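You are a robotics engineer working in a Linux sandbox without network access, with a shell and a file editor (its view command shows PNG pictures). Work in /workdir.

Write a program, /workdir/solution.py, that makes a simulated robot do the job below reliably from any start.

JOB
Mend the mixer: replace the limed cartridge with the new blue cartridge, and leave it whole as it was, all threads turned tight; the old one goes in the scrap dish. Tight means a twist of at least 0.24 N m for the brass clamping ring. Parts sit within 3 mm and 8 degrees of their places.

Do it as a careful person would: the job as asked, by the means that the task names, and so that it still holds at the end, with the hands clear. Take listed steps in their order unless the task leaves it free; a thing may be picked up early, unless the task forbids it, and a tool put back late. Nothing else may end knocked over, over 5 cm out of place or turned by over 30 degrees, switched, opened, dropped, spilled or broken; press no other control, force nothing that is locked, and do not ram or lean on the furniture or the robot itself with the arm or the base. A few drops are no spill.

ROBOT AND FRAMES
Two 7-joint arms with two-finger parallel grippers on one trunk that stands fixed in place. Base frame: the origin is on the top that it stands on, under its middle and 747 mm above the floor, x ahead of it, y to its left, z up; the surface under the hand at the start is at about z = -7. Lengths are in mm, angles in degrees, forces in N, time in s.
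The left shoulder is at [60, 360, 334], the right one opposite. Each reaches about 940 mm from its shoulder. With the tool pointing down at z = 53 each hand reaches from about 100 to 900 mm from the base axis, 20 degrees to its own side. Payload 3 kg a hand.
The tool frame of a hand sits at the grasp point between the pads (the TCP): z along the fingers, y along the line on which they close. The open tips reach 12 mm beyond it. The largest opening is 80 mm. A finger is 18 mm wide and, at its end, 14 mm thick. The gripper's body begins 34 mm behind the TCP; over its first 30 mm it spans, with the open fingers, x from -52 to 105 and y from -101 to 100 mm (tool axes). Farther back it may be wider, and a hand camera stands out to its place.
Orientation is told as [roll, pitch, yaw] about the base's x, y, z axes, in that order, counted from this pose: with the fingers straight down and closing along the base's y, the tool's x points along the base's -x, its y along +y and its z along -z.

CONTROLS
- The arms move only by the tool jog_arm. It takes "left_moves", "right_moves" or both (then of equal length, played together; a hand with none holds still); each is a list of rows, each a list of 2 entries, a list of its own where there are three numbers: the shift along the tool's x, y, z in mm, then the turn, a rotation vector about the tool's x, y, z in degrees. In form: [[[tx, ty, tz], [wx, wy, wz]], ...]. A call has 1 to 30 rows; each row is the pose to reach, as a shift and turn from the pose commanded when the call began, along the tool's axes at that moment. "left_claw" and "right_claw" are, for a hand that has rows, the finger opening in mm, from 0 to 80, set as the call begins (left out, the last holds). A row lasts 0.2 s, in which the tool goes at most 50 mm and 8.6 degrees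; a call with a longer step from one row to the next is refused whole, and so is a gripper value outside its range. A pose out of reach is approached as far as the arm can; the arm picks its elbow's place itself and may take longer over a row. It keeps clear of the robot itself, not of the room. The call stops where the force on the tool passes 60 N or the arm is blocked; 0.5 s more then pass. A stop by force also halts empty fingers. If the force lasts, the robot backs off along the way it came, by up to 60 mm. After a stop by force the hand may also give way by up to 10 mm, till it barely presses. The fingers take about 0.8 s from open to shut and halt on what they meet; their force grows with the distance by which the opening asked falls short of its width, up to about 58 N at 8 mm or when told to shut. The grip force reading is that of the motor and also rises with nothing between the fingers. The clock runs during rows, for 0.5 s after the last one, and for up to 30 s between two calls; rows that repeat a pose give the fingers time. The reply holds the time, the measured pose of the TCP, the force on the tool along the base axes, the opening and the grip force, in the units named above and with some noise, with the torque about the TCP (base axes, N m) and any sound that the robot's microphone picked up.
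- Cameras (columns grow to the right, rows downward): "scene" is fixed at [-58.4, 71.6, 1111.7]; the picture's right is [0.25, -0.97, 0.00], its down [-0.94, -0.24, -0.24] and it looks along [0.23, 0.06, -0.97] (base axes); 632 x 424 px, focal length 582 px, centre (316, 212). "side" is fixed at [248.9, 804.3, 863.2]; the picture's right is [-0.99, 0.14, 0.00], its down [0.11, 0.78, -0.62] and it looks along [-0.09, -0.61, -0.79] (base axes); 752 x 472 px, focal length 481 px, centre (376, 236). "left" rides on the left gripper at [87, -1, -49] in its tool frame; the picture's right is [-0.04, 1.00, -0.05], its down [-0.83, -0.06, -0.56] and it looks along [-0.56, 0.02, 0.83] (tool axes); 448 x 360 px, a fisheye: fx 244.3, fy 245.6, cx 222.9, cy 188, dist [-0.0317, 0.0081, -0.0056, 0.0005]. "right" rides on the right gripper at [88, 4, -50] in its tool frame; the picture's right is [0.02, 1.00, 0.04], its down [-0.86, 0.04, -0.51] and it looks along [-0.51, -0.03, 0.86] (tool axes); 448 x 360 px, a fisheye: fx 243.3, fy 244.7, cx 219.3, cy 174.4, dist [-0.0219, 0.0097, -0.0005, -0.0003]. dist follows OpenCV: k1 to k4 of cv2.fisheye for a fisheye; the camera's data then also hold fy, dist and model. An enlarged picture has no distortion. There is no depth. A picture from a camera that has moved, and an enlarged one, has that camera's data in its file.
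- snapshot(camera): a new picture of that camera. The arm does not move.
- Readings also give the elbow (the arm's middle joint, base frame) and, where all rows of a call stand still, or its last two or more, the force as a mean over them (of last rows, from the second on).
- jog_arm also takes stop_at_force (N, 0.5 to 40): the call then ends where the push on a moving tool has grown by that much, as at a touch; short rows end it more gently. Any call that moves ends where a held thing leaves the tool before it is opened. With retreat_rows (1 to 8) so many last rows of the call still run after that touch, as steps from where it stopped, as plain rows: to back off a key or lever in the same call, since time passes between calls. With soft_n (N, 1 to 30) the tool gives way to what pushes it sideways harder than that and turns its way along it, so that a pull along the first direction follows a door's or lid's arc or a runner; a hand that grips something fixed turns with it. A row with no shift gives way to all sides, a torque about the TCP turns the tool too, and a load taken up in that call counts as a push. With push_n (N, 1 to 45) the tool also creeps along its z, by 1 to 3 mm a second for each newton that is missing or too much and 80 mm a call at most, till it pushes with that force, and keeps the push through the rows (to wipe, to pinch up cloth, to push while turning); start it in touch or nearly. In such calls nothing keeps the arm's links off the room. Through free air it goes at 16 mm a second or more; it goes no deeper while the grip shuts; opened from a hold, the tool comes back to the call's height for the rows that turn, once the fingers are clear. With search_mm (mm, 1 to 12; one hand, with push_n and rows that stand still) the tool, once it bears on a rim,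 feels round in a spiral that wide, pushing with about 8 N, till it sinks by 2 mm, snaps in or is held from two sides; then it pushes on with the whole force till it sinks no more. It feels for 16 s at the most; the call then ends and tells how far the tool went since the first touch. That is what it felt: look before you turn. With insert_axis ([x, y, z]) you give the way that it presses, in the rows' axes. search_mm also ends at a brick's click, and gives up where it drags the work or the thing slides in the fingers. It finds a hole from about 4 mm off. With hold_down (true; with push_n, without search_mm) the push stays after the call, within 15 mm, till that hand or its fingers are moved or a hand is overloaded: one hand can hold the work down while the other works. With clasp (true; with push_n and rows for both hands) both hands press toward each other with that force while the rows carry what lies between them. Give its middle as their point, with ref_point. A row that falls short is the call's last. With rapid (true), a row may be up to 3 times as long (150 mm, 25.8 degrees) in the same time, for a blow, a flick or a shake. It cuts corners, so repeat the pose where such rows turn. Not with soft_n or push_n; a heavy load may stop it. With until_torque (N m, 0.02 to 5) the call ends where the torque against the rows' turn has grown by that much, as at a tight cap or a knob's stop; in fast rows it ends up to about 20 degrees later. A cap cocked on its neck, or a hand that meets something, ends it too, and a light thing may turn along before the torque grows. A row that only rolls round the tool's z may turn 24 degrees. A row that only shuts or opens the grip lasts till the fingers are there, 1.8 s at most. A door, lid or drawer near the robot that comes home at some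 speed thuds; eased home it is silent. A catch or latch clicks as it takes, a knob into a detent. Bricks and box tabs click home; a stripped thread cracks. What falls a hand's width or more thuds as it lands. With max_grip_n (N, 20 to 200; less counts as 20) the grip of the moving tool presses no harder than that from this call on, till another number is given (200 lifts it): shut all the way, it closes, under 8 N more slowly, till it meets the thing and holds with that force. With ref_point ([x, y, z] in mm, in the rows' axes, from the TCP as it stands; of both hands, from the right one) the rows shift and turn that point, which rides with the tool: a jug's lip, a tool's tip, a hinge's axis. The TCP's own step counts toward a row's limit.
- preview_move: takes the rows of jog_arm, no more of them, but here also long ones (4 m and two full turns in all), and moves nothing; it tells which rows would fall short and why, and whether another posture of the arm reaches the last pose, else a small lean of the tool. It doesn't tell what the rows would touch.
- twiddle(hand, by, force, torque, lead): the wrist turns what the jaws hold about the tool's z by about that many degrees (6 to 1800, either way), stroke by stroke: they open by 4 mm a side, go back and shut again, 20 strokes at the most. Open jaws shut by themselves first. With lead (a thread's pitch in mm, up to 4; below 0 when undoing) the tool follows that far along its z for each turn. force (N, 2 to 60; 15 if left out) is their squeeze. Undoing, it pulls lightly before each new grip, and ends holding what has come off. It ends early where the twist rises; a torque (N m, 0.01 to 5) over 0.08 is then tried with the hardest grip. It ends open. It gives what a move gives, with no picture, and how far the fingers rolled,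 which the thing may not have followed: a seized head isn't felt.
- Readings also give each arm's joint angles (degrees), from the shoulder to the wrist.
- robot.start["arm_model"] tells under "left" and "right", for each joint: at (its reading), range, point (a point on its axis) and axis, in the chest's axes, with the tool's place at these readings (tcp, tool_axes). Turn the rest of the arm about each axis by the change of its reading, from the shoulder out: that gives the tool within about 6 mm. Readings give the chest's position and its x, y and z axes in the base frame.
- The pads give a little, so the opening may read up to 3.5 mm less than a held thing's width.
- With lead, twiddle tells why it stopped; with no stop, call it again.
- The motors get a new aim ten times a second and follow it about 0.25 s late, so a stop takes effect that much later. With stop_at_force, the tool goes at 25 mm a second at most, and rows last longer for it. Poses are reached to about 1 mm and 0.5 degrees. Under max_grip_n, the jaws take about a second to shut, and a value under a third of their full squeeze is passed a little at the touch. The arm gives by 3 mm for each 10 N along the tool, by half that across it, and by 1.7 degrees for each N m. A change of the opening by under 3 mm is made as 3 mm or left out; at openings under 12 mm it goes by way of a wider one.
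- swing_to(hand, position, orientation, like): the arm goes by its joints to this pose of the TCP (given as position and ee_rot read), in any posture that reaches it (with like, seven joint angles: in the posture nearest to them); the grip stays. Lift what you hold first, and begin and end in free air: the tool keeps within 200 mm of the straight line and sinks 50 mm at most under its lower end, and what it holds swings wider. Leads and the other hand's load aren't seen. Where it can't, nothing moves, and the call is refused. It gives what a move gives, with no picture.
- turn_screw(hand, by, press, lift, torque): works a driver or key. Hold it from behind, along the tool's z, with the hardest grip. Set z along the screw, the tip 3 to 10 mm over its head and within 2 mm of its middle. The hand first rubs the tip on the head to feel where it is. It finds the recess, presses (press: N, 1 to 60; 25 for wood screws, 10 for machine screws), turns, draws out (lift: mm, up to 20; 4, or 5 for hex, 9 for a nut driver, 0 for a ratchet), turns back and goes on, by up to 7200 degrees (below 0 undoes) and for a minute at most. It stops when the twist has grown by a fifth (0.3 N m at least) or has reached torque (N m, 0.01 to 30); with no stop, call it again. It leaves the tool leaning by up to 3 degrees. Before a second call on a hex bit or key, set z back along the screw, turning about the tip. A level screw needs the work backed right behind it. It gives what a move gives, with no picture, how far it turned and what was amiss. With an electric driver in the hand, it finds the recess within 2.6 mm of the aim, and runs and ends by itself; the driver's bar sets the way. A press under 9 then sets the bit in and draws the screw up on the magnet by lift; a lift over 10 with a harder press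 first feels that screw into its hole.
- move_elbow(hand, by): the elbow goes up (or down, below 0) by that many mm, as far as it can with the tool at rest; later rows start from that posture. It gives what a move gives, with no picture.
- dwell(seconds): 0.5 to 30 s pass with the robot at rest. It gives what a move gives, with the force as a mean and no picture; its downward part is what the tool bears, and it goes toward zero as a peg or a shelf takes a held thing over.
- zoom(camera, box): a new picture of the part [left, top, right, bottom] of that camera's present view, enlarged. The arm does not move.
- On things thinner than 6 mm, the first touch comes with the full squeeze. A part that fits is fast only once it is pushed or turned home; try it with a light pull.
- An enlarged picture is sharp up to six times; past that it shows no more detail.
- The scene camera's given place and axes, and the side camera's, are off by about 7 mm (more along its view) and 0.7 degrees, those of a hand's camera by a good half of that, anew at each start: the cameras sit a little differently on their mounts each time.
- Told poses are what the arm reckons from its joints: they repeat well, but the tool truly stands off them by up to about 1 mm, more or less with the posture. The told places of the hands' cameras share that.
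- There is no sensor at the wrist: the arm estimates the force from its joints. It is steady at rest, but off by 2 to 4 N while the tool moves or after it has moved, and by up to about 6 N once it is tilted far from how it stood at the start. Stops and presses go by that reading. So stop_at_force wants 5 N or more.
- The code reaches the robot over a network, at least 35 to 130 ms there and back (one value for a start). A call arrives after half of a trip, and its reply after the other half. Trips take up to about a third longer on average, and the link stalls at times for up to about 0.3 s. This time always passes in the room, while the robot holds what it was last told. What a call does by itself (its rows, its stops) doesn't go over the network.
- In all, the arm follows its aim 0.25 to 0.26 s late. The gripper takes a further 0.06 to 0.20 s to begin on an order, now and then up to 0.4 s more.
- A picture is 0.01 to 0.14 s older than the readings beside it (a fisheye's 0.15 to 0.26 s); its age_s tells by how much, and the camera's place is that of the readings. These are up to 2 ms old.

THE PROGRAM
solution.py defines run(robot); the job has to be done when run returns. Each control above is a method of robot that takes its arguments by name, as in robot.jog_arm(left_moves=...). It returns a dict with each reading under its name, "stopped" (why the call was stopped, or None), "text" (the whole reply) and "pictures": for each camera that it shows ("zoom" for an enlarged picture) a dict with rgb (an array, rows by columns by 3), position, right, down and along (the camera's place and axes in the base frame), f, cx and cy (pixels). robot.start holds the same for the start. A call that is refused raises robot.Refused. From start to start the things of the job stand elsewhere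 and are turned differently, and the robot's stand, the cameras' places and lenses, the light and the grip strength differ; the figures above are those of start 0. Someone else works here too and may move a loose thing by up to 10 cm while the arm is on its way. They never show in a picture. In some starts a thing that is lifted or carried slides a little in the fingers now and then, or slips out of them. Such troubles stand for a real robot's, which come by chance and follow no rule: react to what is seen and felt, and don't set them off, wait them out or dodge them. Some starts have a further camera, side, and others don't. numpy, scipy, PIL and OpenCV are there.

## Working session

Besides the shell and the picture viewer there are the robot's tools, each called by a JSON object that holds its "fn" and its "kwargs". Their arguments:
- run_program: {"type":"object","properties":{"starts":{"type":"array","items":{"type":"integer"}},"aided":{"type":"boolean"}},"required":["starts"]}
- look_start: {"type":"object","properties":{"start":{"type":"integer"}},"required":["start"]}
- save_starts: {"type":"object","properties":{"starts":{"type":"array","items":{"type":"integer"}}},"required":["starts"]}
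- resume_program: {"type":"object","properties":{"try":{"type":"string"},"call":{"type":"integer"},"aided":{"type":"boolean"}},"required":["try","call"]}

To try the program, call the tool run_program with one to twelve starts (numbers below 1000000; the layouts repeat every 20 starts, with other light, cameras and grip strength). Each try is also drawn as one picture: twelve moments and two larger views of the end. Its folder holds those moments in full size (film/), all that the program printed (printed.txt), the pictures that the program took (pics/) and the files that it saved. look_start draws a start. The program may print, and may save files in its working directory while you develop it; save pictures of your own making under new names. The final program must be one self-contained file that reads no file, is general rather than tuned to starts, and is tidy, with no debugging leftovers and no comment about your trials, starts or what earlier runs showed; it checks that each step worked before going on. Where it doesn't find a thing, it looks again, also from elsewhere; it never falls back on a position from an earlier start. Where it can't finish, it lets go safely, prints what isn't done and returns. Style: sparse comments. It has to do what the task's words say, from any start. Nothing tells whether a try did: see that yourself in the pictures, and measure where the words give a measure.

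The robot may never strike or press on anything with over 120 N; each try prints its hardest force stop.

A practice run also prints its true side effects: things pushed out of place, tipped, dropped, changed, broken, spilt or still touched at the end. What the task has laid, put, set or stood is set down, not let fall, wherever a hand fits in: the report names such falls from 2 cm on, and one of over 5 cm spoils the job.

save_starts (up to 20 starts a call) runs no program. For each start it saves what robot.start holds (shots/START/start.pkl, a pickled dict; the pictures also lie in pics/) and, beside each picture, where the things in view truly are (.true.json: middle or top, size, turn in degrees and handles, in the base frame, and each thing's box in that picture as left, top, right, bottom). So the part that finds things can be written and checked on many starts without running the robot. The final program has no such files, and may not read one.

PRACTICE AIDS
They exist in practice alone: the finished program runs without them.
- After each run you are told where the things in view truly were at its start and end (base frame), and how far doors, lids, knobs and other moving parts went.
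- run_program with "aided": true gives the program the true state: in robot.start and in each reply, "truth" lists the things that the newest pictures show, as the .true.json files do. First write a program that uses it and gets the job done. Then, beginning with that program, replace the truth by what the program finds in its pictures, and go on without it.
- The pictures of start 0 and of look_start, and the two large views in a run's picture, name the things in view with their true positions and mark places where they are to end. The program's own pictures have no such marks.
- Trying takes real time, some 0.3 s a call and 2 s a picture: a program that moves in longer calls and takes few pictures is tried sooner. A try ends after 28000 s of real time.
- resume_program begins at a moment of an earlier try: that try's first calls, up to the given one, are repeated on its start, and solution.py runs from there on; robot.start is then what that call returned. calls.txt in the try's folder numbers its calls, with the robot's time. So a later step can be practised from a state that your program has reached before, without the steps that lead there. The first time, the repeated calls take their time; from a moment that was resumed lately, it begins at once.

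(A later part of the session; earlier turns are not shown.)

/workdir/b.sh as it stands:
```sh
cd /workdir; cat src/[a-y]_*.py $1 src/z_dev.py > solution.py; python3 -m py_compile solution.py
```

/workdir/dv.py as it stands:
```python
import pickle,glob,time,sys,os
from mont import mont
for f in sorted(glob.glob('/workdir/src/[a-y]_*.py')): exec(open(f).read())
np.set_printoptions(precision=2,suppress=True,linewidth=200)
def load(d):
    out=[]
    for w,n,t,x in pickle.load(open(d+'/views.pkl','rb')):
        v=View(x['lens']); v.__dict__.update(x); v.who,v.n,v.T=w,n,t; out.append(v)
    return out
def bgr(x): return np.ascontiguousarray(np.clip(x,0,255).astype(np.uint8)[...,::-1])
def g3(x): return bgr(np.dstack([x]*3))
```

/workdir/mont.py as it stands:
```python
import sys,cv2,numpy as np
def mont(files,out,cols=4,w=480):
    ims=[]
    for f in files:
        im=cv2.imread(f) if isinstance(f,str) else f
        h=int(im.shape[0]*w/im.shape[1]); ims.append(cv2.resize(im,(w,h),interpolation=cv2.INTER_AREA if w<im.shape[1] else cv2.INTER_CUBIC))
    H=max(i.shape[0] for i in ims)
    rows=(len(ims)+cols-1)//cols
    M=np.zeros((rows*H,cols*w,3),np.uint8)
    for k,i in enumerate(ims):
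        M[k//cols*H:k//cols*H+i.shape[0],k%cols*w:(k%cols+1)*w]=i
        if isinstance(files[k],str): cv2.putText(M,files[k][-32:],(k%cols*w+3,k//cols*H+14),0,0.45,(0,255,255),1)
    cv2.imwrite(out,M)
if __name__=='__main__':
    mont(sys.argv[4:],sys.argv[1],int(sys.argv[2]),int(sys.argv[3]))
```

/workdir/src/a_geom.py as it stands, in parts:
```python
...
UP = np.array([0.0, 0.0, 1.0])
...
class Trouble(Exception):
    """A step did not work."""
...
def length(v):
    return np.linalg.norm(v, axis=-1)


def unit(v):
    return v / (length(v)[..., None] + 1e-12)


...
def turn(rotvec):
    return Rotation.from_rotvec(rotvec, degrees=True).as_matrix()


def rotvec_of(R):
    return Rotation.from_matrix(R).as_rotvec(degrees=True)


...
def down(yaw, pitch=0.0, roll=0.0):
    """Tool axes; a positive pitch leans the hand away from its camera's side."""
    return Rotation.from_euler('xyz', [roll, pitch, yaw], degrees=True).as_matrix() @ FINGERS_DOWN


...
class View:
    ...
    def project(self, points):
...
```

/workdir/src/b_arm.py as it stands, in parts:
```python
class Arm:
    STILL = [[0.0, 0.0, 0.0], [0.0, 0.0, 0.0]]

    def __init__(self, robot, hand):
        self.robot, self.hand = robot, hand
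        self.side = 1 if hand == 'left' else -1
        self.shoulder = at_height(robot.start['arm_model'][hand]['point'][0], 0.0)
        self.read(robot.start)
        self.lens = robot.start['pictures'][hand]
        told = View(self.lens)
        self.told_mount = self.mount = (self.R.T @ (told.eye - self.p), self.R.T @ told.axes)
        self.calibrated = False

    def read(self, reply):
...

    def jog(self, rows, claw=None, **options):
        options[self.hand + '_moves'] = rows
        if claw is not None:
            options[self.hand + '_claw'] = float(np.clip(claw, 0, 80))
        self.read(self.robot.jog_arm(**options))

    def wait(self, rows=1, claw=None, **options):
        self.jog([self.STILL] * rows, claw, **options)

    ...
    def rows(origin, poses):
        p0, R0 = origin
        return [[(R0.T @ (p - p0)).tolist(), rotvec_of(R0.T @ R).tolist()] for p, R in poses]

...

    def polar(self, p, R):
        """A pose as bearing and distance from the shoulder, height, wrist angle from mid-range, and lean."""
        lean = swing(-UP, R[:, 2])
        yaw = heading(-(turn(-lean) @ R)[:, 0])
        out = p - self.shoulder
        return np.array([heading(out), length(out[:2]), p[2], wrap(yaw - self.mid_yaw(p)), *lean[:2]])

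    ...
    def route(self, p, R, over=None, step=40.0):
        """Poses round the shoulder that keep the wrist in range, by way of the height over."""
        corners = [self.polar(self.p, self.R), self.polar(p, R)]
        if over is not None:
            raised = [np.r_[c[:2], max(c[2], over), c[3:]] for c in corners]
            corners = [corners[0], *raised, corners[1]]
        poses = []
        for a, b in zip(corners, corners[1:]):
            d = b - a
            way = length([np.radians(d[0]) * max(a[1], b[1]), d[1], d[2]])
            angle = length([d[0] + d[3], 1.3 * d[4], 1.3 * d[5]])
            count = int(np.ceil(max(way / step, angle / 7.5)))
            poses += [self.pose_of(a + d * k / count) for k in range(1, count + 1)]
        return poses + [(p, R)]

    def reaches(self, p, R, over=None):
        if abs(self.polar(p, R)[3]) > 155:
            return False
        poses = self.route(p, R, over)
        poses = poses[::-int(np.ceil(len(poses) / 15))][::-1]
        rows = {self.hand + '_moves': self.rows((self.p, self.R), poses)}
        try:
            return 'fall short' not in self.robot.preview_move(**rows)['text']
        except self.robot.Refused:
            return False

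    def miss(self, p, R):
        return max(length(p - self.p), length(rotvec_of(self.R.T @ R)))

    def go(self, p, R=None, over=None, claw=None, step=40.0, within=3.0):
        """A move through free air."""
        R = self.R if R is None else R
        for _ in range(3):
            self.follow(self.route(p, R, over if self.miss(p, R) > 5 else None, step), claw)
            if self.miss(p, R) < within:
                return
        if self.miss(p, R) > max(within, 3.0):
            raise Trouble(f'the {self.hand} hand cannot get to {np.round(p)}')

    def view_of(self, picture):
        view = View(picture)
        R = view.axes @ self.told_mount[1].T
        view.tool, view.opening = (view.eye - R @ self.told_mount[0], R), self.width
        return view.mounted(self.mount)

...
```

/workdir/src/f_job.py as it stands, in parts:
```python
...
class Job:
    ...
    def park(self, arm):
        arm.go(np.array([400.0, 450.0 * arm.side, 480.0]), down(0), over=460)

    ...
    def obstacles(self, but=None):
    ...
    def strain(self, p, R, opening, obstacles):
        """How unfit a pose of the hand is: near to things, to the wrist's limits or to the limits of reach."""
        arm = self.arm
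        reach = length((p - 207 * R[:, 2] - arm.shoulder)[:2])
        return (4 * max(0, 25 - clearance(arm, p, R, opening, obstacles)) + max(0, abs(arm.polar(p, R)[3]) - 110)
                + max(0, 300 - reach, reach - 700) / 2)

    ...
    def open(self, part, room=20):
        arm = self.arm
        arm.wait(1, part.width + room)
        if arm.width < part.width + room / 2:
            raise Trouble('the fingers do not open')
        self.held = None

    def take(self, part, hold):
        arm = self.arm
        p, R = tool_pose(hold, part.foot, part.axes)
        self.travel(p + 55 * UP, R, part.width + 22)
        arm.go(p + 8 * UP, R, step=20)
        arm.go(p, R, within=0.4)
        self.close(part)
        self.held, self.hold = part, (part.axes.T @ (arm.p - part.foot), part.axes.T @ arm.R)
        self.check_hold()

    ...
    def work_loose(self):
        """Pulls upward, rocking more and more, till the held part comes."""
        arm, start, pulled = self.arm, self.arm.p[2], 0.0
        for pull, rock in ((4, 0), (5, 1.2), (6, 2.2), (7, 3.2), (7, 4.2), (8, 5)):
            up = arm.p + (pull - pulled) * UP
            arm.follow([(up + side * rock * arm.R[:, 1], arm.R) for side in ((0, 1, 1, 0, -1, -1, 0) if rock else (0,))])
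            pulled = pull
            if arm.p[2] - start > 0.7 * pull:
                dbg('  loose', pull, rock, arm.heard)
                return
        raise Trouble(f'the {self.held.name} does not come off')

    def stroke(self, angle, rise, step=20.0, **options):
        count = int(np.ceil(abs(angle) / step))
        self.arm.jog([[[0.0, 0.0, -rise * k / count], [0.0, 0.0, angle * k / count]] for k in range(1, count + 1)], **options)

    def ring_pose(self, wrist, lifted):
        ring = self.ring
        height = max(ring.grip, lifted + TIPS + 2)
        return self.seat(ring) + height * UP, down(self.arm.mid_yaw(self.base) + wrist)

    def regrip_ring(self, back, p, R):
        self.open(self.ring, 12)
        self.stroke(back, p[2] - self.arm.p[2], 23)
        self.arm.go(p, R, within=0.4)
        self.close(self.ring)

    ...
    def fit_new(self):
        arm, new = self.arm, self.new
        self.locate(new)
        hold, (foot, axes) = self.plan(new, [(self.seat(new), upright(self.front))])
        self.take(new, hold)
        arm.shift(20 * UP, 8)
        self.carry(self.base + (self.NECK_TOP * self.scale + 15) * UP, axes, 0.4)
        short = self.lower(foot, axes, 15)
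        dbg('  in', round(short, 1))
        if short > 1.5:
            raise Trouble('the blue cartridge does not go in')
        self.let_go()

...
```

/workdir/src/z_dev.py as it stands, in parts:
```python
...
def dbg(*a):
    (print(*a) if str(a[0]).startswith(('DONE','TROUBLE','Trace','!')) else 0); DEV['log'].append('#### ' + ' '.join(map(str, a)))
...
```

```bash
cd /workdir && grep -v preview runs/034_start36/log.txt | sed -n '/plan lever/,/TROUBLE/p' | cut -c1-250
```

```text
#### plan lever 100 [360.  155.   -3.4] [ 0.  0. -1.]
45 travel<take<pull_off jog_arm r t44.8 {'right_claw': 62.3} p[293.7, 3.9, 208.9] [0.2, -0.1, 7.5] F[-0.6, -2.2, -0.2] Tz-0.07 w62.1/0.0 q[13, -12, 46, 148, 13, 40, 40]  
46 take<pull_off jog_arm r t46.1  p[293.3, 3.8, 161.6] [0.1, 0.0, 7.0] F[-2.2, -0.3, 1.9] Tz-0.13 w62.1/0.0 q[10, -3, 48, 150, 4, 32, 48]  
47 take<pull_off jog_arm r t47.1  p[294.0, 3.3, 153.9] [-0.4, 0.3, 7.4] F[-0.2, -1.0, 1.6] Tz-0.08 w62.1/0.2 q[9, -1, 48, 150, 1, 31, 49]  
48 take<pull_off jog_arm r t48.1  p[293.8, 3.2, 153.8] [0.2, -0.1, 7.4] F[-0.6, 0.0, 1.1] Tz-0.08 w62.1/0.1 q[9, -1, 48, 150, 2, 30, 49]  
49 take<pull_off jog_arm r t49.0  p[293.8, 3.3, 153.8] [-0.1, -0.2, 7.0] F[-1.3, -0.1, 1.6] Tz-0.07 w62.1/0.0 q[9, -1, 48, 150, 1, 30, 50]  
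50 close<take<pull_off jog_arm r t50.7 {'max_grip_n': 70, 'right_claw': 0.0} p[293.8, 3.4, 153.8] [-0.1, -0.2, 7.0] F[-1.3, -0.6, 1.5] Tz-0.05 w40.2/36.1 q[9, -1, 48, 150, 1, 30, 50]  
51 check_hold<take<pull_off zoom
####   hold lever [-1.9  0.2  1.2] [-0.   1.7 -0. ] 0.41
52 work_loose<pull_off jog_arm r t51.5  p[293.8, 3.4, 153.9] [-0.1, -0.2, 7.0] F[2.2, 4.5, -11.3] Tz-0.08 w40.2/36.0 q[9, -1, 48, 150, 1, 30, 50]  
53 work_loose<pull_off jog_arm r t53.5  p[293.6, 3.2, 158.5] [-0.1, -0.2, 7.0] F[-0.6, -2.4, -1.1] Tz-0.11 w40.2/35.3 q[10, -2, 48, 150, 2, 31, 49]  pop
        T mixer lever [260.0, -1.0, 156.0] y-83.0 t0 z[142.0, 170.0]
####   loose 5 1.2 pop
54 lift_clear<pull_off jog_arm r t54.8  p[294.0, 3.8, 190.8] [-0.1, -0.2, 7.0] F[0.8, -2.0, 0.2] Tz-0.05 w40.2/35.9 q[12, -8, 47, 149, 10, 37, 43]  
        T mixer lever [260.0, -1.0, 188.0] y-83.0 t0 z[175.0, 202.0]
55 check_hold<lift_clear<pull_off zoom
####   hold lever [-1.5  0.   1.3] [-0.   1.7 -0. ] 0.42
56 travel<carry<set_down<pull_off jog_arm r t58.3  p[358.9, 154.6, 41.4] [0.0, 0.0, 7.0] F[-0.9, -1.3, -1.6] Tz-0.01 w40.2/36.6 q[28, 41, 31, 114, -37, 35, 77]  
        T mixer lever [325.0, 150.0, 39.0] y-83.0 t0 z[25.0, 53.0]
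57 check_hold<carry<set_down<pull_off zoom
####   hold lever [-0.  -0.3  0.1] [-0.   2.3 -0. ] 0.44
58 lower<set_down<pull_off jog_arm r t60.1 {'stop_at_force': 10.0} p[360.7, 154.6, 19.0] [0.0, 0.0, 7.0] F[-0.6, -0.6, -0.4] Tz-0.02 w40.2/36.1 q[29, 44, 29, 113, -38, 33, 78]  
        T mixer lever [327.0, 150.0, 17.0] y-83.0 t0 z[3.0, 30.0]
59 lower<set_down<pull_off jog_arm r t62.6 {'stop_at_force': 7.0} p[361.0, 155.5, 12.7] [-0.2, -0.3, 7.0] F[-1.4, -1.9, 2.6] Tz-0.07 w40.2/36.1 q[30, 45, 28, 112, -39, 33, 78] stopped in row 9 (right hand): the force on the tool changed by as much as
        T mixer lever [327.0, 151.0, 10.0] y-83.0 t0 z[-3.0, 24.0]
####   set 0.2
60 open<let_go<set_down<pull_off jog_arm r t63.5 {'right_claw': 60.3} p[361.0, 155.5, 12.6] [-0.2, -0.3, 7.0] F[-1.4, -1.9, 2.2] Tz-0.05 w60.3/0.1 q[30, 45, 28, 112, -39, 33, 78]  
61 let_go<set_down<pull_off jog_arm r t64.7  p[359.9, 154.7, 67.6] [-0.2, -0.4, 7.0] F[-2.2, -1.3, 0.3] Tz-0.09 w60.3/0.1 q[27, 38, 33, 115, -34, 37, 75]  
#### plan shroud 100 [ 375.  -140.    -3.4] [ 0.  0. -1.]
64 travel<take<pull_off jog_arm r t67.6 {'right_claw': 72.3} p[293.6, 4.2, 179.9] [0.0, -0.2, 7.0] F[-1.0, -1.7, 0.3] Tz-0.03 w72.2/0.0 q[8, -7, 51, 150, 9, 35, 44]  
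65 take<pull_off jog_arm r t69.0  p[294.2, 3.9, 132.4] [-0.2, 0.3, 7.6] F[-0.1, -2.1, 1.6] Tz-0.11 w72.2/0.1 q[6, 5, 50, 150, -8, 27, 55]  
66 take<pull_off jog_arm r t70.0  p[293.5, 3.3, 123.9] [-0.1, -0.2, 7.1] F[-0.9, -0.9, 1.1] Tz-0.03 w72.2/0.1 q[7, 6, 48, 150, -12, 26, 59]  
67 take<pull_off jog_arm r t71.0  p[294.6, 3.2, 124.6] [0.2, 0.2, 7.1] F[-0.5, -0.9, 0.3] Tz-0.02 w72.2/0.0 q[6, 6, 49, 150, -11, 26, 58]  
68 take<pull_off jog_arm r t71.9  p[293.1, 3.9, 124.4] [0.2, 0.2, 7.1] F[0.3, -1.9, -0.4] Tz0.01 w72.2/0.0 q[6, 6, 49, 150, -11, 26, 58]  
69 close<take<pull_off jog_arm r t73.8 {'max_grip_n': 70, 'right_claw': 0.0} p[293.2, 3.5, 124.4] [0.1, 0.1, 7.5] F[-1.4, 0.1, 0.8] Tz-0.01 w49.9/35.8 q[7, 6, 49, 150, -11, 26, 58]  
70 check_hold<take<pull_off zoom
        T brass clamping ring [294.0, 3.0, 115.0] y-83.0 t0 z[108.0, 121.0]
        T limed cartridge [292.0, 3.0, 118.0] y-83.0 t0 z[80.0, 156.0]
####   hold shroud [ 1.6  0.1 -1.1] [0.  0.2 0. ] 0.55
71 work_loose<pull_off jog_arm r t74.6  p[293.0, 3.5, 128.7] [0.1, 0.1, 7.6] F[-1.3, -2.3, 0.4] Tz-0.09 w49.9/36.4 q[6, 5, 50, 150, -9, 26, 56]  pop
        T chrome shroud [294.0, 3.0, 122.0] y-83.0 t0 z[110.0, 134.0]
####   loose 4 0 pop
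72 lift_clear<pull_off jog_arm r t77.0  p[293.0, 3.8, 192.8] [0.1, 0.1, 7.6] F[-0.1, -1.3, 0.2] Tz-0.17 w49.9/35.7 q[9, -10, 50, 149, 12, 38, 41]  
        T chrome shroud [294.0, 4.0, 186.0] y-83.0 t0 z[174.0, 198.0]
73 check_hold<lift_clear<pull_off zoom
        T chrome shroud [294.0, 4.0, 187.0] y-83.0 t0 z[174.0, 199.0]
####   hold shroud [ 0.4 -0.1 -1.1] [ 0.  -0.7 -0. ] 0.69
74 travel<carry<set_down<pull_off jog_arm r t80.7  p[374.3, -140.0, 44.8] [-0.1, 0.0, 0.0] F[-1.6, -1.3, 3.0] Tz-0.03 w17.5/0.1 q[4, 16, 23, 155, -35, 11, 61] stopped in row 15 (right hand): the held thing left the tool; the commanded pose is now the
        T chrome shroud [376.0, -142.0, 9.0] y-106.0 t0 z[-3.0, 21.0]
#### TROUBLE the shroud has slipped from the fingers
```

```bash
cd /workdir && grep -h "stopped in" runs/034_start36/log.txt | head -1 | cut -c150-; cat > e.py <<'E'

def dev_run(robot):
    j=Job(robot); a=j.arm
    for arm in j.arms: j.park(arm)
    rng=np.random.default_rng(0)
    a.go(np.array([300,0,260.]),down(0)); a.wait(10)
    aim=(a.p,a.R)
    def to(poses):
        nonlocal aim
        a.jog(a.rows(aim,poses)); aim=poses[-1]
        return np.r_[a.p-aim[0],rotvec_of(a.R@aim[1].T)]
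    E={}
    for k in range(8):
        for mode in ('plain','ease'):
            p=np.array([300,0,260.])+rng.uniform(-50,50,3); R=down(rng.uniform(-20,40))
            P=a.route(p,R,step=25)
            if mode=='ease': P=P[:-2]+[(p+unit(a.p-p)*d,R) for d in (6,2,.5,0)]
            E.setdefault(mode,[]).append(to(P))
            for i in range(3): E.setdefault(mode+'+w%d'%i,[]).append(to([aim]))
            E.setdefault(mode+'+down',[]).append(to([(p-UP*d,R) for d in range(2,12,2)]))
            e=E[mode+'+down'][-1]; goal=aim
            for i in range(3):
                to([(aim[0]-.5*e[:3],turn(-.5*e[3:])@aim[1])]); e=np.r_[a.p-goal[0],rotvec_of(a.R@goal[1].T)]
                E.setdefault('half%d'%i,[]).append(e)
    np.set_printoptions(precision=2)
    for k,v in E.items(): dbg('!',k,np.mean(v,0),np.std(v,0))
    dbg('!',a.joints,a.reply['right_elbow']); a.read(robot.move_elbow(hand='right',by=200)); dbg('!',a.joints,a.reply['right_elbow'],a.p-aim[0],a.reply['text'][-200:])
    a.go(np.array([290,0,200.]),down(0)); dbg('!',a.joints)
E
sh b.sh e.py
```

```text
 45, 28, 112, -39, 33, 78] stopped in row 9 (right hand): the force on the tool changed by as much as was asked; the commanded  
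```

{"fn": "run_program", "kwargs": {"starts": [36]}}

```text
start 36: the program ran to its end; ended at 141 s after 134 calls; force stops 0; side effects: none; picture: runs/035_start36/film.png
truly, at the start (base frame, mm): blue cartridge middle [216.0, -183.0, 35.0], turned -141.0 degrees; chrome shroud middle [294.0, 3.0, 118.0], turned -83.0 degrees; mixer lever middle [260.0, -1.0, 151.0], turned -83.0 degrees; scrap dish top [114.0, -98.0, 1.0], turned -179.0 degrees; basin mixer leaflet middle [550.0, 327.0, 122.0], turned -62.0 degrees
truly, at the end (base frame, mm): blue cartridge middle [216.0, -183.0, 35.0], turned -141.0 degrees; chrome shroud middle [294.0, 3.0, 118.0], turned -83.0 degrees; mixer lever middle [260.0, -1.0, 151.0], turned -83.0 degrees; scrap dish top [114.0, -98.0, 1.0], turned -179.0 degrees; red scrap dish middle [114.0, -98.0, 7.0], turned -179.0 degrees; basin mixer leaflet middle [550.0, 327.0, 122.0], turned -62.0 degrees
! plain [-0.34  0.25 -0.18 -0.    0.12 -0.04] [0.35 0.27 0.34 0.12 0.11 0.11]
! plain+w0 [-0.28  0.25 -0.16 -0.01  0.14 -0.03] [0.28 0.23 0.36 0.11 0.11 0.15]
! plain+w1 [-0.28  0.25 -0.15 -0.01  0.14 -0.03] [0.28 0.23 0.37 0.11 0.11 0.15]
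! plain+w2 [-0.28  0.25 -0.15 -0.01  0.14 -0.03] [0.28 0.23 0.37 0.11 0.11 0.15]
! plain+down [-0.03  0.26 -0.16 -0.01  0.14  0.02] [0.2  0.31 0.32 0.11 0.11 0.11]
! half0 [-0.04  0.19  0.12 -0.02  0.08  0.02] [0.27 0.3  0.29 0.08 0.12 0.11]
! half1 [-0.08  0.02  0.02 -0.03  0.01 -0.03] [0.3  0.27 0.21 0.1  0.17 0.15]
! half2 [-0.1   0.   -0.02  0.04  0.02 -0.01] [0.28 0.24 0.36 0.12 0.17 0.17]
! ease [-0.33  0.29  0.16 -0.05  0.1   0.05] [0.28 0.45 0.26 0.11 0.08 0.06]
! ease+w0 [-0.33  0.3   0.17 -0.05  0.11  0.04] [0.28 0.45 0.26 0.07 0.09 0.08]
! ease+w1 [-0.33  0.3   0.16 -0.05  0.11  0.04] [0.28 0.45 0.26 0.07 0.09 0.08]
! ease+w2 [-0.33  0.3   0.16 -0.05  0.11  0.04] [0.28 0.45 0.26 0.07 0.09 0.08]
! ease+down [-0.24  0.29 -0.16 -0.07  0.13  0.04] [0.23 0.16 0.35 0.09 0.09 0.08]
! [ 23.4 -15.9  33.3 153.8  12.9  40.3  30.9] [24.0, -325.9, 657.0]
! [ 23.4 -15.9  33.3 153.8  12.9  40.3  30.9] [24.0, -325.9, 657.0] [-0.74  0.32  0.31] 9]
right_elbow: [24.0, -325.9, 657.0]
right hand out of reach, approached as far as the arm can: row 1
chest position: [0.1, 0.0, 333.9]
chest axes: [[1.0, 0.0, 0.0], [0.0, 1.0, 0.0], [0.0, 0.0, 1.0]]
! [ 20.1 -10.   38.3 149.8  10.   38.5  50.4]
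calls 134 time 140.5
```

```bash
cd /workdir && python3 - <<'E'
import re
s=open('src/b_arm.py').read()
a=s.index("    def jog("); b=s.index("    def polar(")
s=s[:a]+'''    def rows(self, poses):
        p0, R0 = self.aim
        return {self.hand + '_moves': [[(R0.T @ (p - p0)).tolist(), rotvec_of(R0.T @ R).tolist()] for p, R in poses]}

    def follow(self, poses, claw=None, **options):
        """Passes through the poses; False if the arm was stopped on the way."""
        if claw is not None:
            options[self.hand + '_claw'] = float(np.clip(claw, 0, 80))
        for first in range(0, len(poses), 30):
            chunk = poses[first:first + 30]
            self.read(self.robot.jog_arm(**self.rows(chunk), **options))
            self.aim = (self.p, self.R) if self.stopped or 'push_n' in options else chunk[-1]
            if self.stopped:
                return False
        return True

    def wait(self, rows=1, claw=None, **options):
        self.follow([self.aim] * rows, claw, **options)

    def shift(self, by, step=25.0, claw=None, **options):
        (p, R), count = self.aim, max(1, int(np.ceil(length(by) / step)))
        return self.follow([(p + by * k / count, R) for k in range(1, count + 1)], claw, **options)

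    def twist(self, angle, rise=0.0, step=20.0, **options):
        """Turns clockwise about the upright through the TCP."""
        (p, R), count = self.aim, int(np.ceil(abs(angle) / step))
        shares = np.arange(1, count + 1) / count
        return self.follow([(p + rise * k * UP, turn(-angle * k * UP) @ R) for k in shares], **options)

'''+s[b:]
s=s.replace("    STILL = [[0.0, 0.0, 0.0], [0.0, 0.0, 0.0]]\n\n","")
s=s.replace("        self.lens = robot.start","        self.aim = self.p, self.R\n        self.lens = robot.start")
s=s.replace("corners = [self.polar(self.p, self.R),","corners = [self.polar(*self.aim),")
s=s.replace("""        rows = {self.hand + '_moves': self.rows((self.p, self.R), poses)}
""","").replace("preview_move(**rows)","preview_move(**self.rows(poses))")
a=s.index("        R = self.R if R is None else R"); b=s.index("    def view_of")
s=s[:a]+'''        R = self.aim[1] if R is None else R
        for _ in range(2):
            if not self.follow(self.route(p, R, over, step), claw):
                raise Trouble(f'the {self.hand} hand was {self.stopped}')
            if self.miss(p, R) < 3:
                break
            self.aim, over = (self.p, self.R), None
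        else:
            raise Trouble(f'the {self.hand} hand cannot get to {np.round(p)}')
        for _ in range(4):
            if self.miss(p, R) < within:
                break
            self.follow([(p + 0.5 * (p - self.p), turn(0.5 * rotvec_of(R @ self.R.T)) @ R)])
            self.aim = p, R

'''+s[b:]
open('src/b_arm.py','w').write(s)
s=open('src/f_job.py').read()
a=s.index("    def stroke("); b=s.index("    def ring_pose")
s=s[:a]+s[b:]
s=s.replace("self.stroke(","self.arm.twist(")
s=s.replace('''            up = arm.p + (pull - pulled) * UP
            arm.follow([(up + side * rock * arm.R[:, 1], arm.R) for side in ((0, 1, 1, 0, -1, -1, 0) if rock else (0,))])
            pulled = pull
''','''            sway = (0, 1, 1, 0, -1, -1, 0) if rock else (0,)
            arm.follow([(p + pull * UP + side * rock * R[:, 1], R) for side in sway])
''').replace("arm, start, pulled = self.arm, self.arm.p[2], 0.0","arm, start, (p, R) = self.arm, self.arm.p[2], self.arm.aim")
s=s.replace("within=0.4","within=0.5").replace("axes, 0.4)","axes, 0.5)")
s=s.replace("        reach = length((p - 207","        obstacles = obstacles[length((obstacles - p)[:, :2]) > 32]\n        reach = length((p - 207")
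open('src/f_job.py','w').write(s)
E
sh b.sh
cat > rep.sh <<'E'
# rep.sh pattern [run]: grep the dbg lines of the last batch
n=${2:-$(ls runs | tail -1 | cut -d_ -f1)}
for d in $(ls -d runs/${n}_* | sort -t t -k3 -n); do echo "== ${d##*/}: $(grep -E "^#### +($1)" $d/log.txt | cut -c6-170 | tr -s ' ' | tr '\n' '|')"; done
E
```

```text
(no output)
```

{"fn": "run_program", "kwargs": {"starts": [30,31,32,33], "aided": true}}

```text
start 30: the program ran to its end; ended at 218 s after 181 calls; force stops 0; side effects: none; picture: runs/036_start30/film.png
truly, at the start (base frame, mm): blue cartridge middle [248.0, 99.0, 30.0], turned 16.0 degrees; chrome shroud middle [303.0, -49.0, 105.0], turned -75.0 degrees; mixer lever middle [274.0, -57.0, 135.0], turned -75.0 degrees; scrap dish top [216.0, -171.0, -1.0], turned -74.0 degrees
truly, at the end (base frame, mm): blue cartridge middle [301.0, -49.0, 109.0], turned -74.0 degrees; brass clamping ring middle [455.0, -115.0, 1.0], turned -129.0 degrees; chrome shroud middle [465.0, -14.0, 6.0], turned -30.0 degrees; mixer lever middle [361.0, -198.0, 8.0], turned -75.0 degrees; limed cartridge middle [215.0, -174.0, 34.0], turned 0.0 degrees; scrap dish top [216.0, -171.0, -1.0], turned -74.0 degrees; basin mixer leaflet middle [461.0, 413.0, 139.0], turned -82.0 degrees
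TROUBLE the blue cartridge does not go in
calls 181 time 217.6

start 31: the program ran to its end; ended at 426 s after 339 calls; force stops 0; side effects: none; picture: runs/036_start31/film.png
truly, at the start (base frame, mm): blue cartridge middle [162.0, -100.0, 33.0], turned -84.0 degrees; chrome shroud middle [288.0, 96.0, 113.0], turned -89.0 degrees; mixer lever middle [255.0, 95.0, 145.0], turned -89.0 degrees; scrap dish top [319.0, -75.0, 0.0], turned -92.0 degrees; basin mixer leaflet middle [572.0, 296.0, 138.0], turned -103.0 degrees
truly, at the end (base frame, mm): blue cartridge middle [286.0, 96.0, 113.0], turned -90.0 degrees; brass clamping ring middle [288.0, 96.0, 109.0], turned -157.0 degrees; chrome shroud middle [288.0, 96.0, 113.0], turned -89.0 degrees; mixer lever middle [255.0, 95.0, 145.0], turned -89.0 degrees; limed cartridge middle [316.0, -75.0, 37.0], turned -90.0 degrees; scrap dish top [319.0, -75.0, 0.0], turned -92.0 degrees; basin mixer leaflet middle [572.0, 296.0, 138.0], turned -103.0 degrees
DONE
calls 339 time 426.3

start 32: the program ran to its end; ended at 371 s after 293 calls; force stops 1, the hardest at 60 N; side effects: none; picture: runs/036_start32/film.png
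truly, at the start (base frame, mm): blue cartridge middle [313.0, -82.0, 25.0], turned -164.0 degrees; chrome shroud middle [284.0, 53.0, 101.0], turned -76.0 degrees; mixer lever middle [253.0, 46.0, 132.0], turned -76.0 degrees; scrap dish top [131.0, -165.0, -6.0], turned -118.0 degrees; basin mixer leaflet middle [594.0, 316.0, 132.0], turned -79.0 degrees
truly, at the end (base frame, mm): blue cartridge middle [282.0, 53.0, 101.0], turned -79.0 degrees; chrome shroud middle [284.0, 53.0, 101.0], turned -99.0 degrees; mixer lever middle [105.0, 110.0, 3.0], turned -70.0 degrees; limed cartridge middle [131.0, -166.0, 29.0], turned -15.0 degrees; scrap dish top [132.0, -165.0, -6.0], turned -118.0 degrees; red scrap dish middle [132.0, -165.0, 1.0], turned -118.0 degrees
TROUBLE the right hand was stopped in row 4 (right hand): the force on the tool passed its limit at 60 N (the readings are from after the stop) (forearm on the robot's body); the commanded pose is now the measured one
Traceback (most recent call last):
  File "solution.py", line 1080, in run
    try: _run(Spy(robot))
         ~~~~^^^^^^^^^^^^
  File "solution.py", line 1027, in run
    for _ in job.overviews():
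             ~~~~~~~~~~~~~^^
  File "solution.py", line 615, in overviews
    self.arm.go(np.array(place, float), down(yaw, 22), over=400)
    ~~~~~~~~~~~^^^^^^^^^^^^^^^^^^^^^^^^^^^^^^^^^^^^^^^^^^^^^^^^^
  File "solution.py", line 227, in go
    raise Trouble(f'the {self.hand} hand was {self.stopped}')
<run_path>.Trouble: the right hand was stopped in row 2 (right hand): the arm was blocked (arm near the robot's body); the commanded pose is now the measured one

calls 293 time 370.6

start 33: the program ran to its end; ended at 74 s after 65 calls; force stops 0; side effects: none; picture: runs/036_start33/film.png
truly, at the start (base frame, mm): blue cartridge middle [358.0, 74.0, 37.0], turned 122.0 degrees; chrome shroud middle [293.0, 169.0, 121.0], turned -102.0 degrees; mixer lever middle [260.0, 177.0, 155.0], turned -102.0 degrees; scrap dish top [241.0, -4.0, 2.0], turned -136.0 degrees; basin mixer leaflet middle [615.0, 369.0, 138.0], turned -88.0 degrees
truly, at the end (base frame, mm): blue cartridge middle [358.0, 74.0, 37.0], turned 122.0 degrees; brass clamping ring middle [293.0, 169.0, 118.0], turned -47.0 degrees; chrome shroud middle [293.0, 169.0, 121.0], turned -102.0 degrees; mixer lever middle [97.0, 125.0, 12.0], turned -97.0 degrees; limed cartridge middle [292.0, 170.0, 121.0], turned -102.0 degrees; scrap dish top [241.0, -4.0, 2.0], turned -136.0 degrees
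TROUBLE the right hand cannot get to [135. 125.  44.]
calls 65 time 73.6
```

```bash
cd /workdir && sh rep.sh '.'
```

```text
== 036_start30: cap [303.5 -49.1 146.7] 194.9 0.909 0.18 8|plan lever 6 [ 390. -190. -5.9] [ 0. 0. -1.]| hold lever [-0.2 0.1 1.3] [-0. 6.2 -0. ] 0.4| loose 6 2.2 pop| hold lever [-0.5 0.2 1.6] [-0. 5.6 -0. ] 0.41| hold lever [-0.5 0.1 1. ] [-0. 1.9 -0. ] 0.41| set 0.4|plan shroud 1 [465. -15. -5.9] [ 0. 0. -1.]| hold shroud [-0. 0.2 -0.5] [-0. -0.5 -0. ] 0.53| loose 5 1.2 pop| hold shroud [ 0.3 0.3 -0.6] [ 0. -0.7 -0. ] 0.61| hold shroud [-0. 0.4 -0.8] [ 0. -1. -0.] 0.57| set 0.5| hold ring [ 0.2 0.2 -0.6] [-0. 0.8 -0. ] 0.6| undo 1 1.3 [1. 0.4 1.4] [ 3.7 10.2 -9.5]| undo 2 1.5 [0.5 0.5 1.7] [ 1.2 6.8 -8.1]| undo 3 1.5 [0.1 0.7 1.6] [ 2.4 4.9 -8.6]| undo 4 1.5 [0.5 0.5 1.6] [ 2.7 8.2 -10.4]| undo 5 2.9 [0.2 0.3 3.8] [-0.4 1.6 -0.1]| hold ring [-1.4 0.1 0.9] [ 0. -0.1 -0. ] 0.68| hold ring [-1.3 -0. 0.7] [ 0. -0.4 -0. ] 0.71| set 1.4|plan limed cartridge 20 [ 215.7 -172.3 -1.9] [ 0.4 -0. -0.9]| hold limed cartridge [-0.2 0.6 -0.5] [-0. -0.2 0. ] 0.41| loose 6 2.2 | hold limed cartridge [-1.1 0.6 -0.3] [-0. -0.3 0. ] 0.55| hold limed cartridge [-0.7 0.7 -1. ] [-0. -0.8 0. ] 0.61| set -0.7|locate blue cartridge [247.6 101.2 -4. ] [-1.4 2.2 2. ] 0.51 0.45|lug 15.5 0.86|plan blue cartridge 2 [303.5 -49.1 69.5] [ 0. 0. -1.]| hold blue cartridge [-2.6 0.8 1.2] [ 0. -2.1 -0. ] 0.52| hold blue cartridge [-2.5 0.6 0.8] [ 0. -2.5 -0. ] 0.56| in 1.5|TROUBLE the blue cartridge does not go in|
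== 036_start31: cap [287.5 95.9 158.1] 180.9 0.967 0.15 8|plan lever 104 [125. 130. -4.3] [ 0. 0. -1.]| hold lever [-0.2 -0.1 0.9] [-0. 1.8 -0. ] 0.44| loose 4 0 pop| hold lever [-0.2 -0.1 1.2] [-0. 2.4 -0. ] 0.42| hold lever [-0.7 -0.2 1.3] [-0. 2.8 -0. ] 0.38| set 0.5|plan shroud 0 [450. -40. -4.3] [ 0. 0. -1.]| hold shroud [ 2.3 -0.2 -1.2] [ 0. 0.3 -0. ] 0.5| loose 4 0 pop| hold shroud [ 0.8 0.1 -0.6] [-0. -0.6 0. ] 0.59| hold shroud [ 0.6 -0. -0.7] [-0. -0.7 0. ] 0.63| set 0.8| hold ring [ 0.4 0.1 -0.3] [-0. 0.7 -0. ] 0.62| undo 1 0.5 [-0.3 -0.2 1.1] [ 1.8 0.9 -7.9]| undo 2 0.8 [-0.7 -0.3 0.6] [-0.1 4.2 -9.1]| undo 3 0.9 [-0.3 -0.4 0.9] [ 2. 2.4 -8.5]| undo 4 0.8 [-0.3 -0.3 0.4] [ 2.4 4.3 -8.4]| undo 5 0.7 [-0.5 -0.2 0.9] [ 0. 0.6 -5.5]| undo 6 4.0 [-0. 0. 3.7] [1.7 0.6 0.3]| hold ring [-0.2 0.2 0.3] [-0. 0.4 0. ] 0.62| hold ring [ 0.1 -0.1 0. ] [ 0. 0.5 -0. ] 0.67| set 0.7|plan limed cartridge 0 [318. -75. -0.3] [ 0. 0. -1.]| hold limed cartridge [-3. -0.4 -1.4] [-0. -6.2 0. ] 0.36| loose 4 0 | hold limed cartridge [-2.1 -0. 0.2] [-0. -1.9 0. ] 0.58| hold limed cartridge [-2.2 -0.1 -0. ] [-0. -2.1 0. ] 0.58| set 0.3|locate blue cartridge [164.3 -99.2 -3.4] [-0.7 -0.2 0.9] 0.57 0.48|lug -83.0 0.95|plan blue cartridge 8 [287.5 95.9 75.9] [ 0.4 -0. -0.9]| hold blue cartridge [-1. -0. -0.6] [-0. -2.2 0. ] 0.59| hold blue cartridge [-0.1 0.2 0.1] [-0. -1.1 0. ] 0.57| in 0.4|locate ring [ 440.1 -135.6 -3. ] [-0.6 -0.6 0.6] 0.6 0.56|plan ring 0 [287.5 95.9 103. ] [ 0. 0. -1.]| hold ring [-0.2 0.2 0.8] [0. 0.5 0. ] 0.73| hold ring [-1. 0.2 1. ] [0. 0.3 0. ] 0.63| on 8.3 | do [-0.6 -0.4 22.3] -90 [-2.5 -0.8 0.6] [-0.15, 0.31, -0.02] None| do [ 0.1 0.1 21.1] -90 [0.7 1. 0.8] [0.04, 0.28, 0.06] None| do [ 0.2 0.1 20.1] -90 [ 0.8 -0.4 0.8] [-0.12, 0.22, -0.02] None| do [-0.4 -0.2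 18.6] -90 [ 0.8 -1. 1.9] [0.43, 0.48, 0.2] None| do [-0. 0.1 18.6] -90 [ 1.9 -1. 1. ] [0.34, 0.45, 0.07] None| do [-0.1 -0.3 17. ] -90 [ 1.3 -3.3 3.3] [0.53, 0.58, -0.1] None| do [-0.6 1.1 17. ] 9 [-1.4 0.7 2. ] [0.05, 0.0, -0.03] stopped in row 9 (right hand): the torque grew by the amount asked; the commanded pose is now the measure|locate shroud [450.5 -39.8 -2.8] [-0. -0.3 0.8] 0.52 0.62|plan shroud 1 [287.5 95.9 101.1] [ 0. 0. -1.]| hold shroud [ 0.8 -0.7 0.3] [-0. -0.5 0. ] 0.67| hold shroud [ 0.6 -0.6 0.2] [-0. -0.9 0. ] 0.59| on 2.3 | press snap [ 1.1 -2.6 21.4] 1.2 [ 0.1 -0.2 0. ]|locate lever [124.9 130.7 -4. ] [ 0.4 0. -0.1] 0.54 0.42|plan lever 105 [287.5 95.9 132. ] [ 0. 0. -1.]| hold lever [-3.1 -0.6 0.9] [-0. -3.2 0. ] 0.44| hold lever [-0.8 0.2 0.7] [-0. 2.2 -0. ] 0.44| on -0.0 snap| press [ -3.8 -11.3 51.3] 0.3 [-0.7 0. 0.1]|DONE|
== 036_start32: cap [283.7 53.3 144.4] 193.7 0.915 0.15 8|plan lever 87 [135. 125. -9.3] [ 0. 0. -1.]| hold lever [-0. -0.1 0.2] [ 0. 1.3 -0. ] 0.43| loose 7 3.2 pop| hold lever [0.1 0. 0.3] [-0. 1.1 0. ] 0.38| hold lever [-0.3 -0.2 0.3] [ 0. 1.4 -0. ] 0.39| set 24.3|plan shroud 6 [360. 200. -9.3] [ 0. 0. -1.]| hold shroud [ 2.1 -0.2 -0.7] [ 0. 0.2 -0. ] 0.47| loose 4 0 pop| hold shroud [ 0.7 0.2 -1.1] [-0. -0.3 0. ] 0.63| hold shroud [ 0.7 -0.2 -0.5] [-0. -0.5 0. ] 0.62| set 0.4| hold ring [-0.3 0.2 -0.1] [-0. 0. -0.] 0.6| undo 1 0.7 [ 0.2 -0.2 0.9] [ 5.1 5.7 -8.7]| undo 2 0.8 [ 0.4 -0. 1.1] [ 4.6 4.5 -9.6]| undo 3 0.9 [-0. -0.1 1.1] [ 1.4 1.6 -8.2]| undo 4 0.7 [ 0.5 -0. 0.5] [ 3.7 3.7 -6.4]| undo 5 3.8 [-0.1 -0.4 3.4] [-0.5 -0.1 -0.3]| hold ring [-0.3 0.1 -0.4] [ 0. 0.1 -0. ] 0.7| hold ring [-0.4 0. -0.5] [ 0. -0.1 -0. ] 0.71| set -0.8|plan limed cartridge 12 [ 131.1 -165.3 -5.3] [ 0.4 -0. -0.9]| hold limed cartridge [ 0.3 0.1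 -0.6] [-0. -0.3 0. ] 0.42| loose 6 2.2 | hold limed cartridge [-0.8 0.2 -0.3] [-0. -0.7 0. ] 0.6| hold limed cartridge [-0.4 0.1 -1.4] [-0. -1.2 0. ] 0.6| set -0.4|locate blue cartridge [313.5 -83.5 -8. ] [1.5 0.5 1.3] 0.57 0.51|lug -160.4 0.56|plan blue cartridge 5 [283.7 53.3 66.6] [ 0. 0. -1.]| hold blue cartridge [-1.5 -0.5 0.3] [-0. -0.2 0. ] 0.52| hold blue cartridge [-2.4 -0. 0.8] [-0. -1.9 0. ] 0.56| in 1.0|locate ring [434.8 -14.2 -9.2] [-0.2 0.4 0.9] 0.61 0.7|plan ring 0 [283.7 53.3 92.2] [ 0. 0. -1.]| hold ring [ 0.5 -0.1 -0. ] [-0. 0.5 -0. ] 0.68| hold ring [-0.5 -0.2 0.5] [ 0. -0.2 0. ] 0.7| on 4.3 | do [ 0.8 -0.1 17.3] -90 [3.2 0.4 0.4] [0.02, 0.01, -0.23] None| do [ 0.1 -0.4 16.4] -90 [-1. -6.2 2.3] [0.3, 0.0, 0.07] None| do [-0.1 -0.2 16.3] -90 [-2.5 -2.9 2.6] [0.06, 0.0, -0.03] None| do [ 0.3 -0.1 15.5] -90 [1. 0.9 0.3] [0.28, 0.25, -0.13] None| do [ 0.6 -0.1 14. ] -90 [ 0.6 -0.2 0.7] [0.04, -0.13, 0.16] None| do [ 0.4 0.1 14.3] -37 [1.4 1.6 0.3] [-0.2, -0.08, -0.35] stopped in row 12 (right hand): the torque grew by the amount asked; the commanded pose is now the measu|locate shroud [359.8 200.5 -8.9] [-0.4 0. -0. ] 0.54 0.48|plan shroud 4 [283.7 53.3 90.4] [ 0. 0. -1.]| hold shroud [ 0.8 0.1 -0.6] [-0. 0. -0.] 0.66| hold shroud [0.6 0.3 0. ] [ 0. -0. 0.] 0.57| on 1.5 | press snap [ 1.5 -4.4 15.7] 1.2 [ 0.4 -0.4 -0.1]|locate lever [134.2 120.9 -10.4] [ 0.4 -5. -25.4] 0.56 0.5|plan lever 97 [283.7 53.3 119.7] [ 0. 0. -1.]|TROUBLE the right hand was stopped in row 4 (right hand): the force on the tool passed its limit at 60 N (the readings are from after the stop) (forearm on the robot|Traceback (most recent call last):|
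== 036_start33: cap [294. 169.2 168.2] 167.8 1.017 0.2 8|plan lever 104 [135. 125. -2.6] [ 0. 0. -1.]| hold lever [-0.7 -0.3 1.3] [0. 2.1 0. ] 0.41| loose 5 1.2 pop| hold lever [-1.1 0. 1.4] [0. 2.1 0. ] 0.38|TROUBLE the right hand cannot get to [135. 125. 44.]|
```

```bash
cd /workdir
grep -v preview runs/036_start32/log.txt | grep -E "set_down<pull_off jog|take<put_on<fit_lever jog" | cut -c1-330 | sed -n '1,3p;12,16p'; grep "set_down<pull_off jog" runs/036_start33/log.txt | cut -c1-300; grep -o "q\[[^]]*\]" runs/036_start31/log.txt | awk 'NR%12==0' | tr '\n' ' '; cat > t5.py <<'E'
from dv import *
V=[v for v in load('runs/036_start31') if v.lens.get('model')=='fisheye']; ims=[]
for v in V[:2]+V[-1:]:
    im=cv2.resize(bgr(v.rgb),None,fx=1.5,fy=1.5)
    for z in range(0,400,50): cv2.circle(im,tuple((v.project([0,0,z])*1.5).astype(int)),3,(0,255,0),-1)
    ims.append(im)
mont(ims,'/tmp/m.png',3,600)
E
python3 t5.py
```

```text
60 travel<carry<set_down<pull_off jog_arm r t64.1  p[134.6, 124.7, 36.4] [0.0, -0.2, 13.7] F[1.3, -0.1, 0.5] Tz-0.02 w36.7/40.4 q[47, 30, 29, 135, -39, 23, 95]  
62 lower<set_down<pull_off jog_arm r t65.5 {'stop_at_force': 10.0} p[133.5, 125.8, 30.3] [-0.9, -0.5, 13.6] F[-1.9, 3.6, 1.6] Tz-0.05 w36.7/41.2 q[49, 31, 28, 134, -39, 24, 96] stopped in row 4 (right hand): the force on the tool changed by as much as was asked; the commanded  
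63 open<let_go<set_down<pull_off jog_arm r t67.1 {'right_claw': 56.8} p[133.5, 125.5, 30.5] [-1.0, -0.5, 13.5] F[0.7, 1.4, 0.2] Tz-0.01 w56.7/0.1 q[49, 31, 28, 134, -39, 24, 96]  
56 travel<carry<set_down<pull_off jog_arm r t59.5  p[130.9, 126.6, 45.1] [-0.6, 0.1, 169.1] F[-8.6, 0.8, 3.7] Tz0.64 w40.9/37.3 q[46, 29, 30, 136, -38, 23, -60]  
57 travel<carry<set_down<pull_off jog_arm r t60.5  p[131.1, 126.3, 45.3] [-0.4, 0.1, 169.2] F[-15.9, 1.3, 5.6] Tz1.16 w40.9/37.1 q[46, 29, 30, 136, -38, 23, -60]  
q[24, 3, 38, 133, 18, 47, -15] q[26, 14, 36, 135, -14, 34, -107] q[45, 26, 33, 136, -32, 25, -76] q[22, 22, 15, 135, -14, 24, 20] q[4, 28, 57, 133, -40, 38, -107] q[37, 16, 25, 135, -14, 30, 54] q[5, 27, 56, 134, -39, 37, -108] q[5, 27, 56, 134, -39, 37, -109] q[-8, 31, 29, 141, -54, 18, -50] q[-49, -26, 108, 154, 56, 30, 8] q[-12, 13, 68, 166, 16, 26, 35] q[-10, 20, 35, 146, -33, 21, -66] q[0, 16, 63, 134, -22, 41, -120] q[10, 23, 51, 134, -33, 35, -112] q[9, 24, 52, 134, -33, 35, -112] q[11, 24, 50, 134, -33, 35, -112] q[26, 18, 36, 135, -20, 32, -39] q[22, 28, 14, 134, -20, 20, -6] q[32, 14, 30, 136, -13, 32, 43] q[50, 31, 28, 134, -38, 22, -72] q[22, 11, 41, 135, -12, 37, -109] 
```

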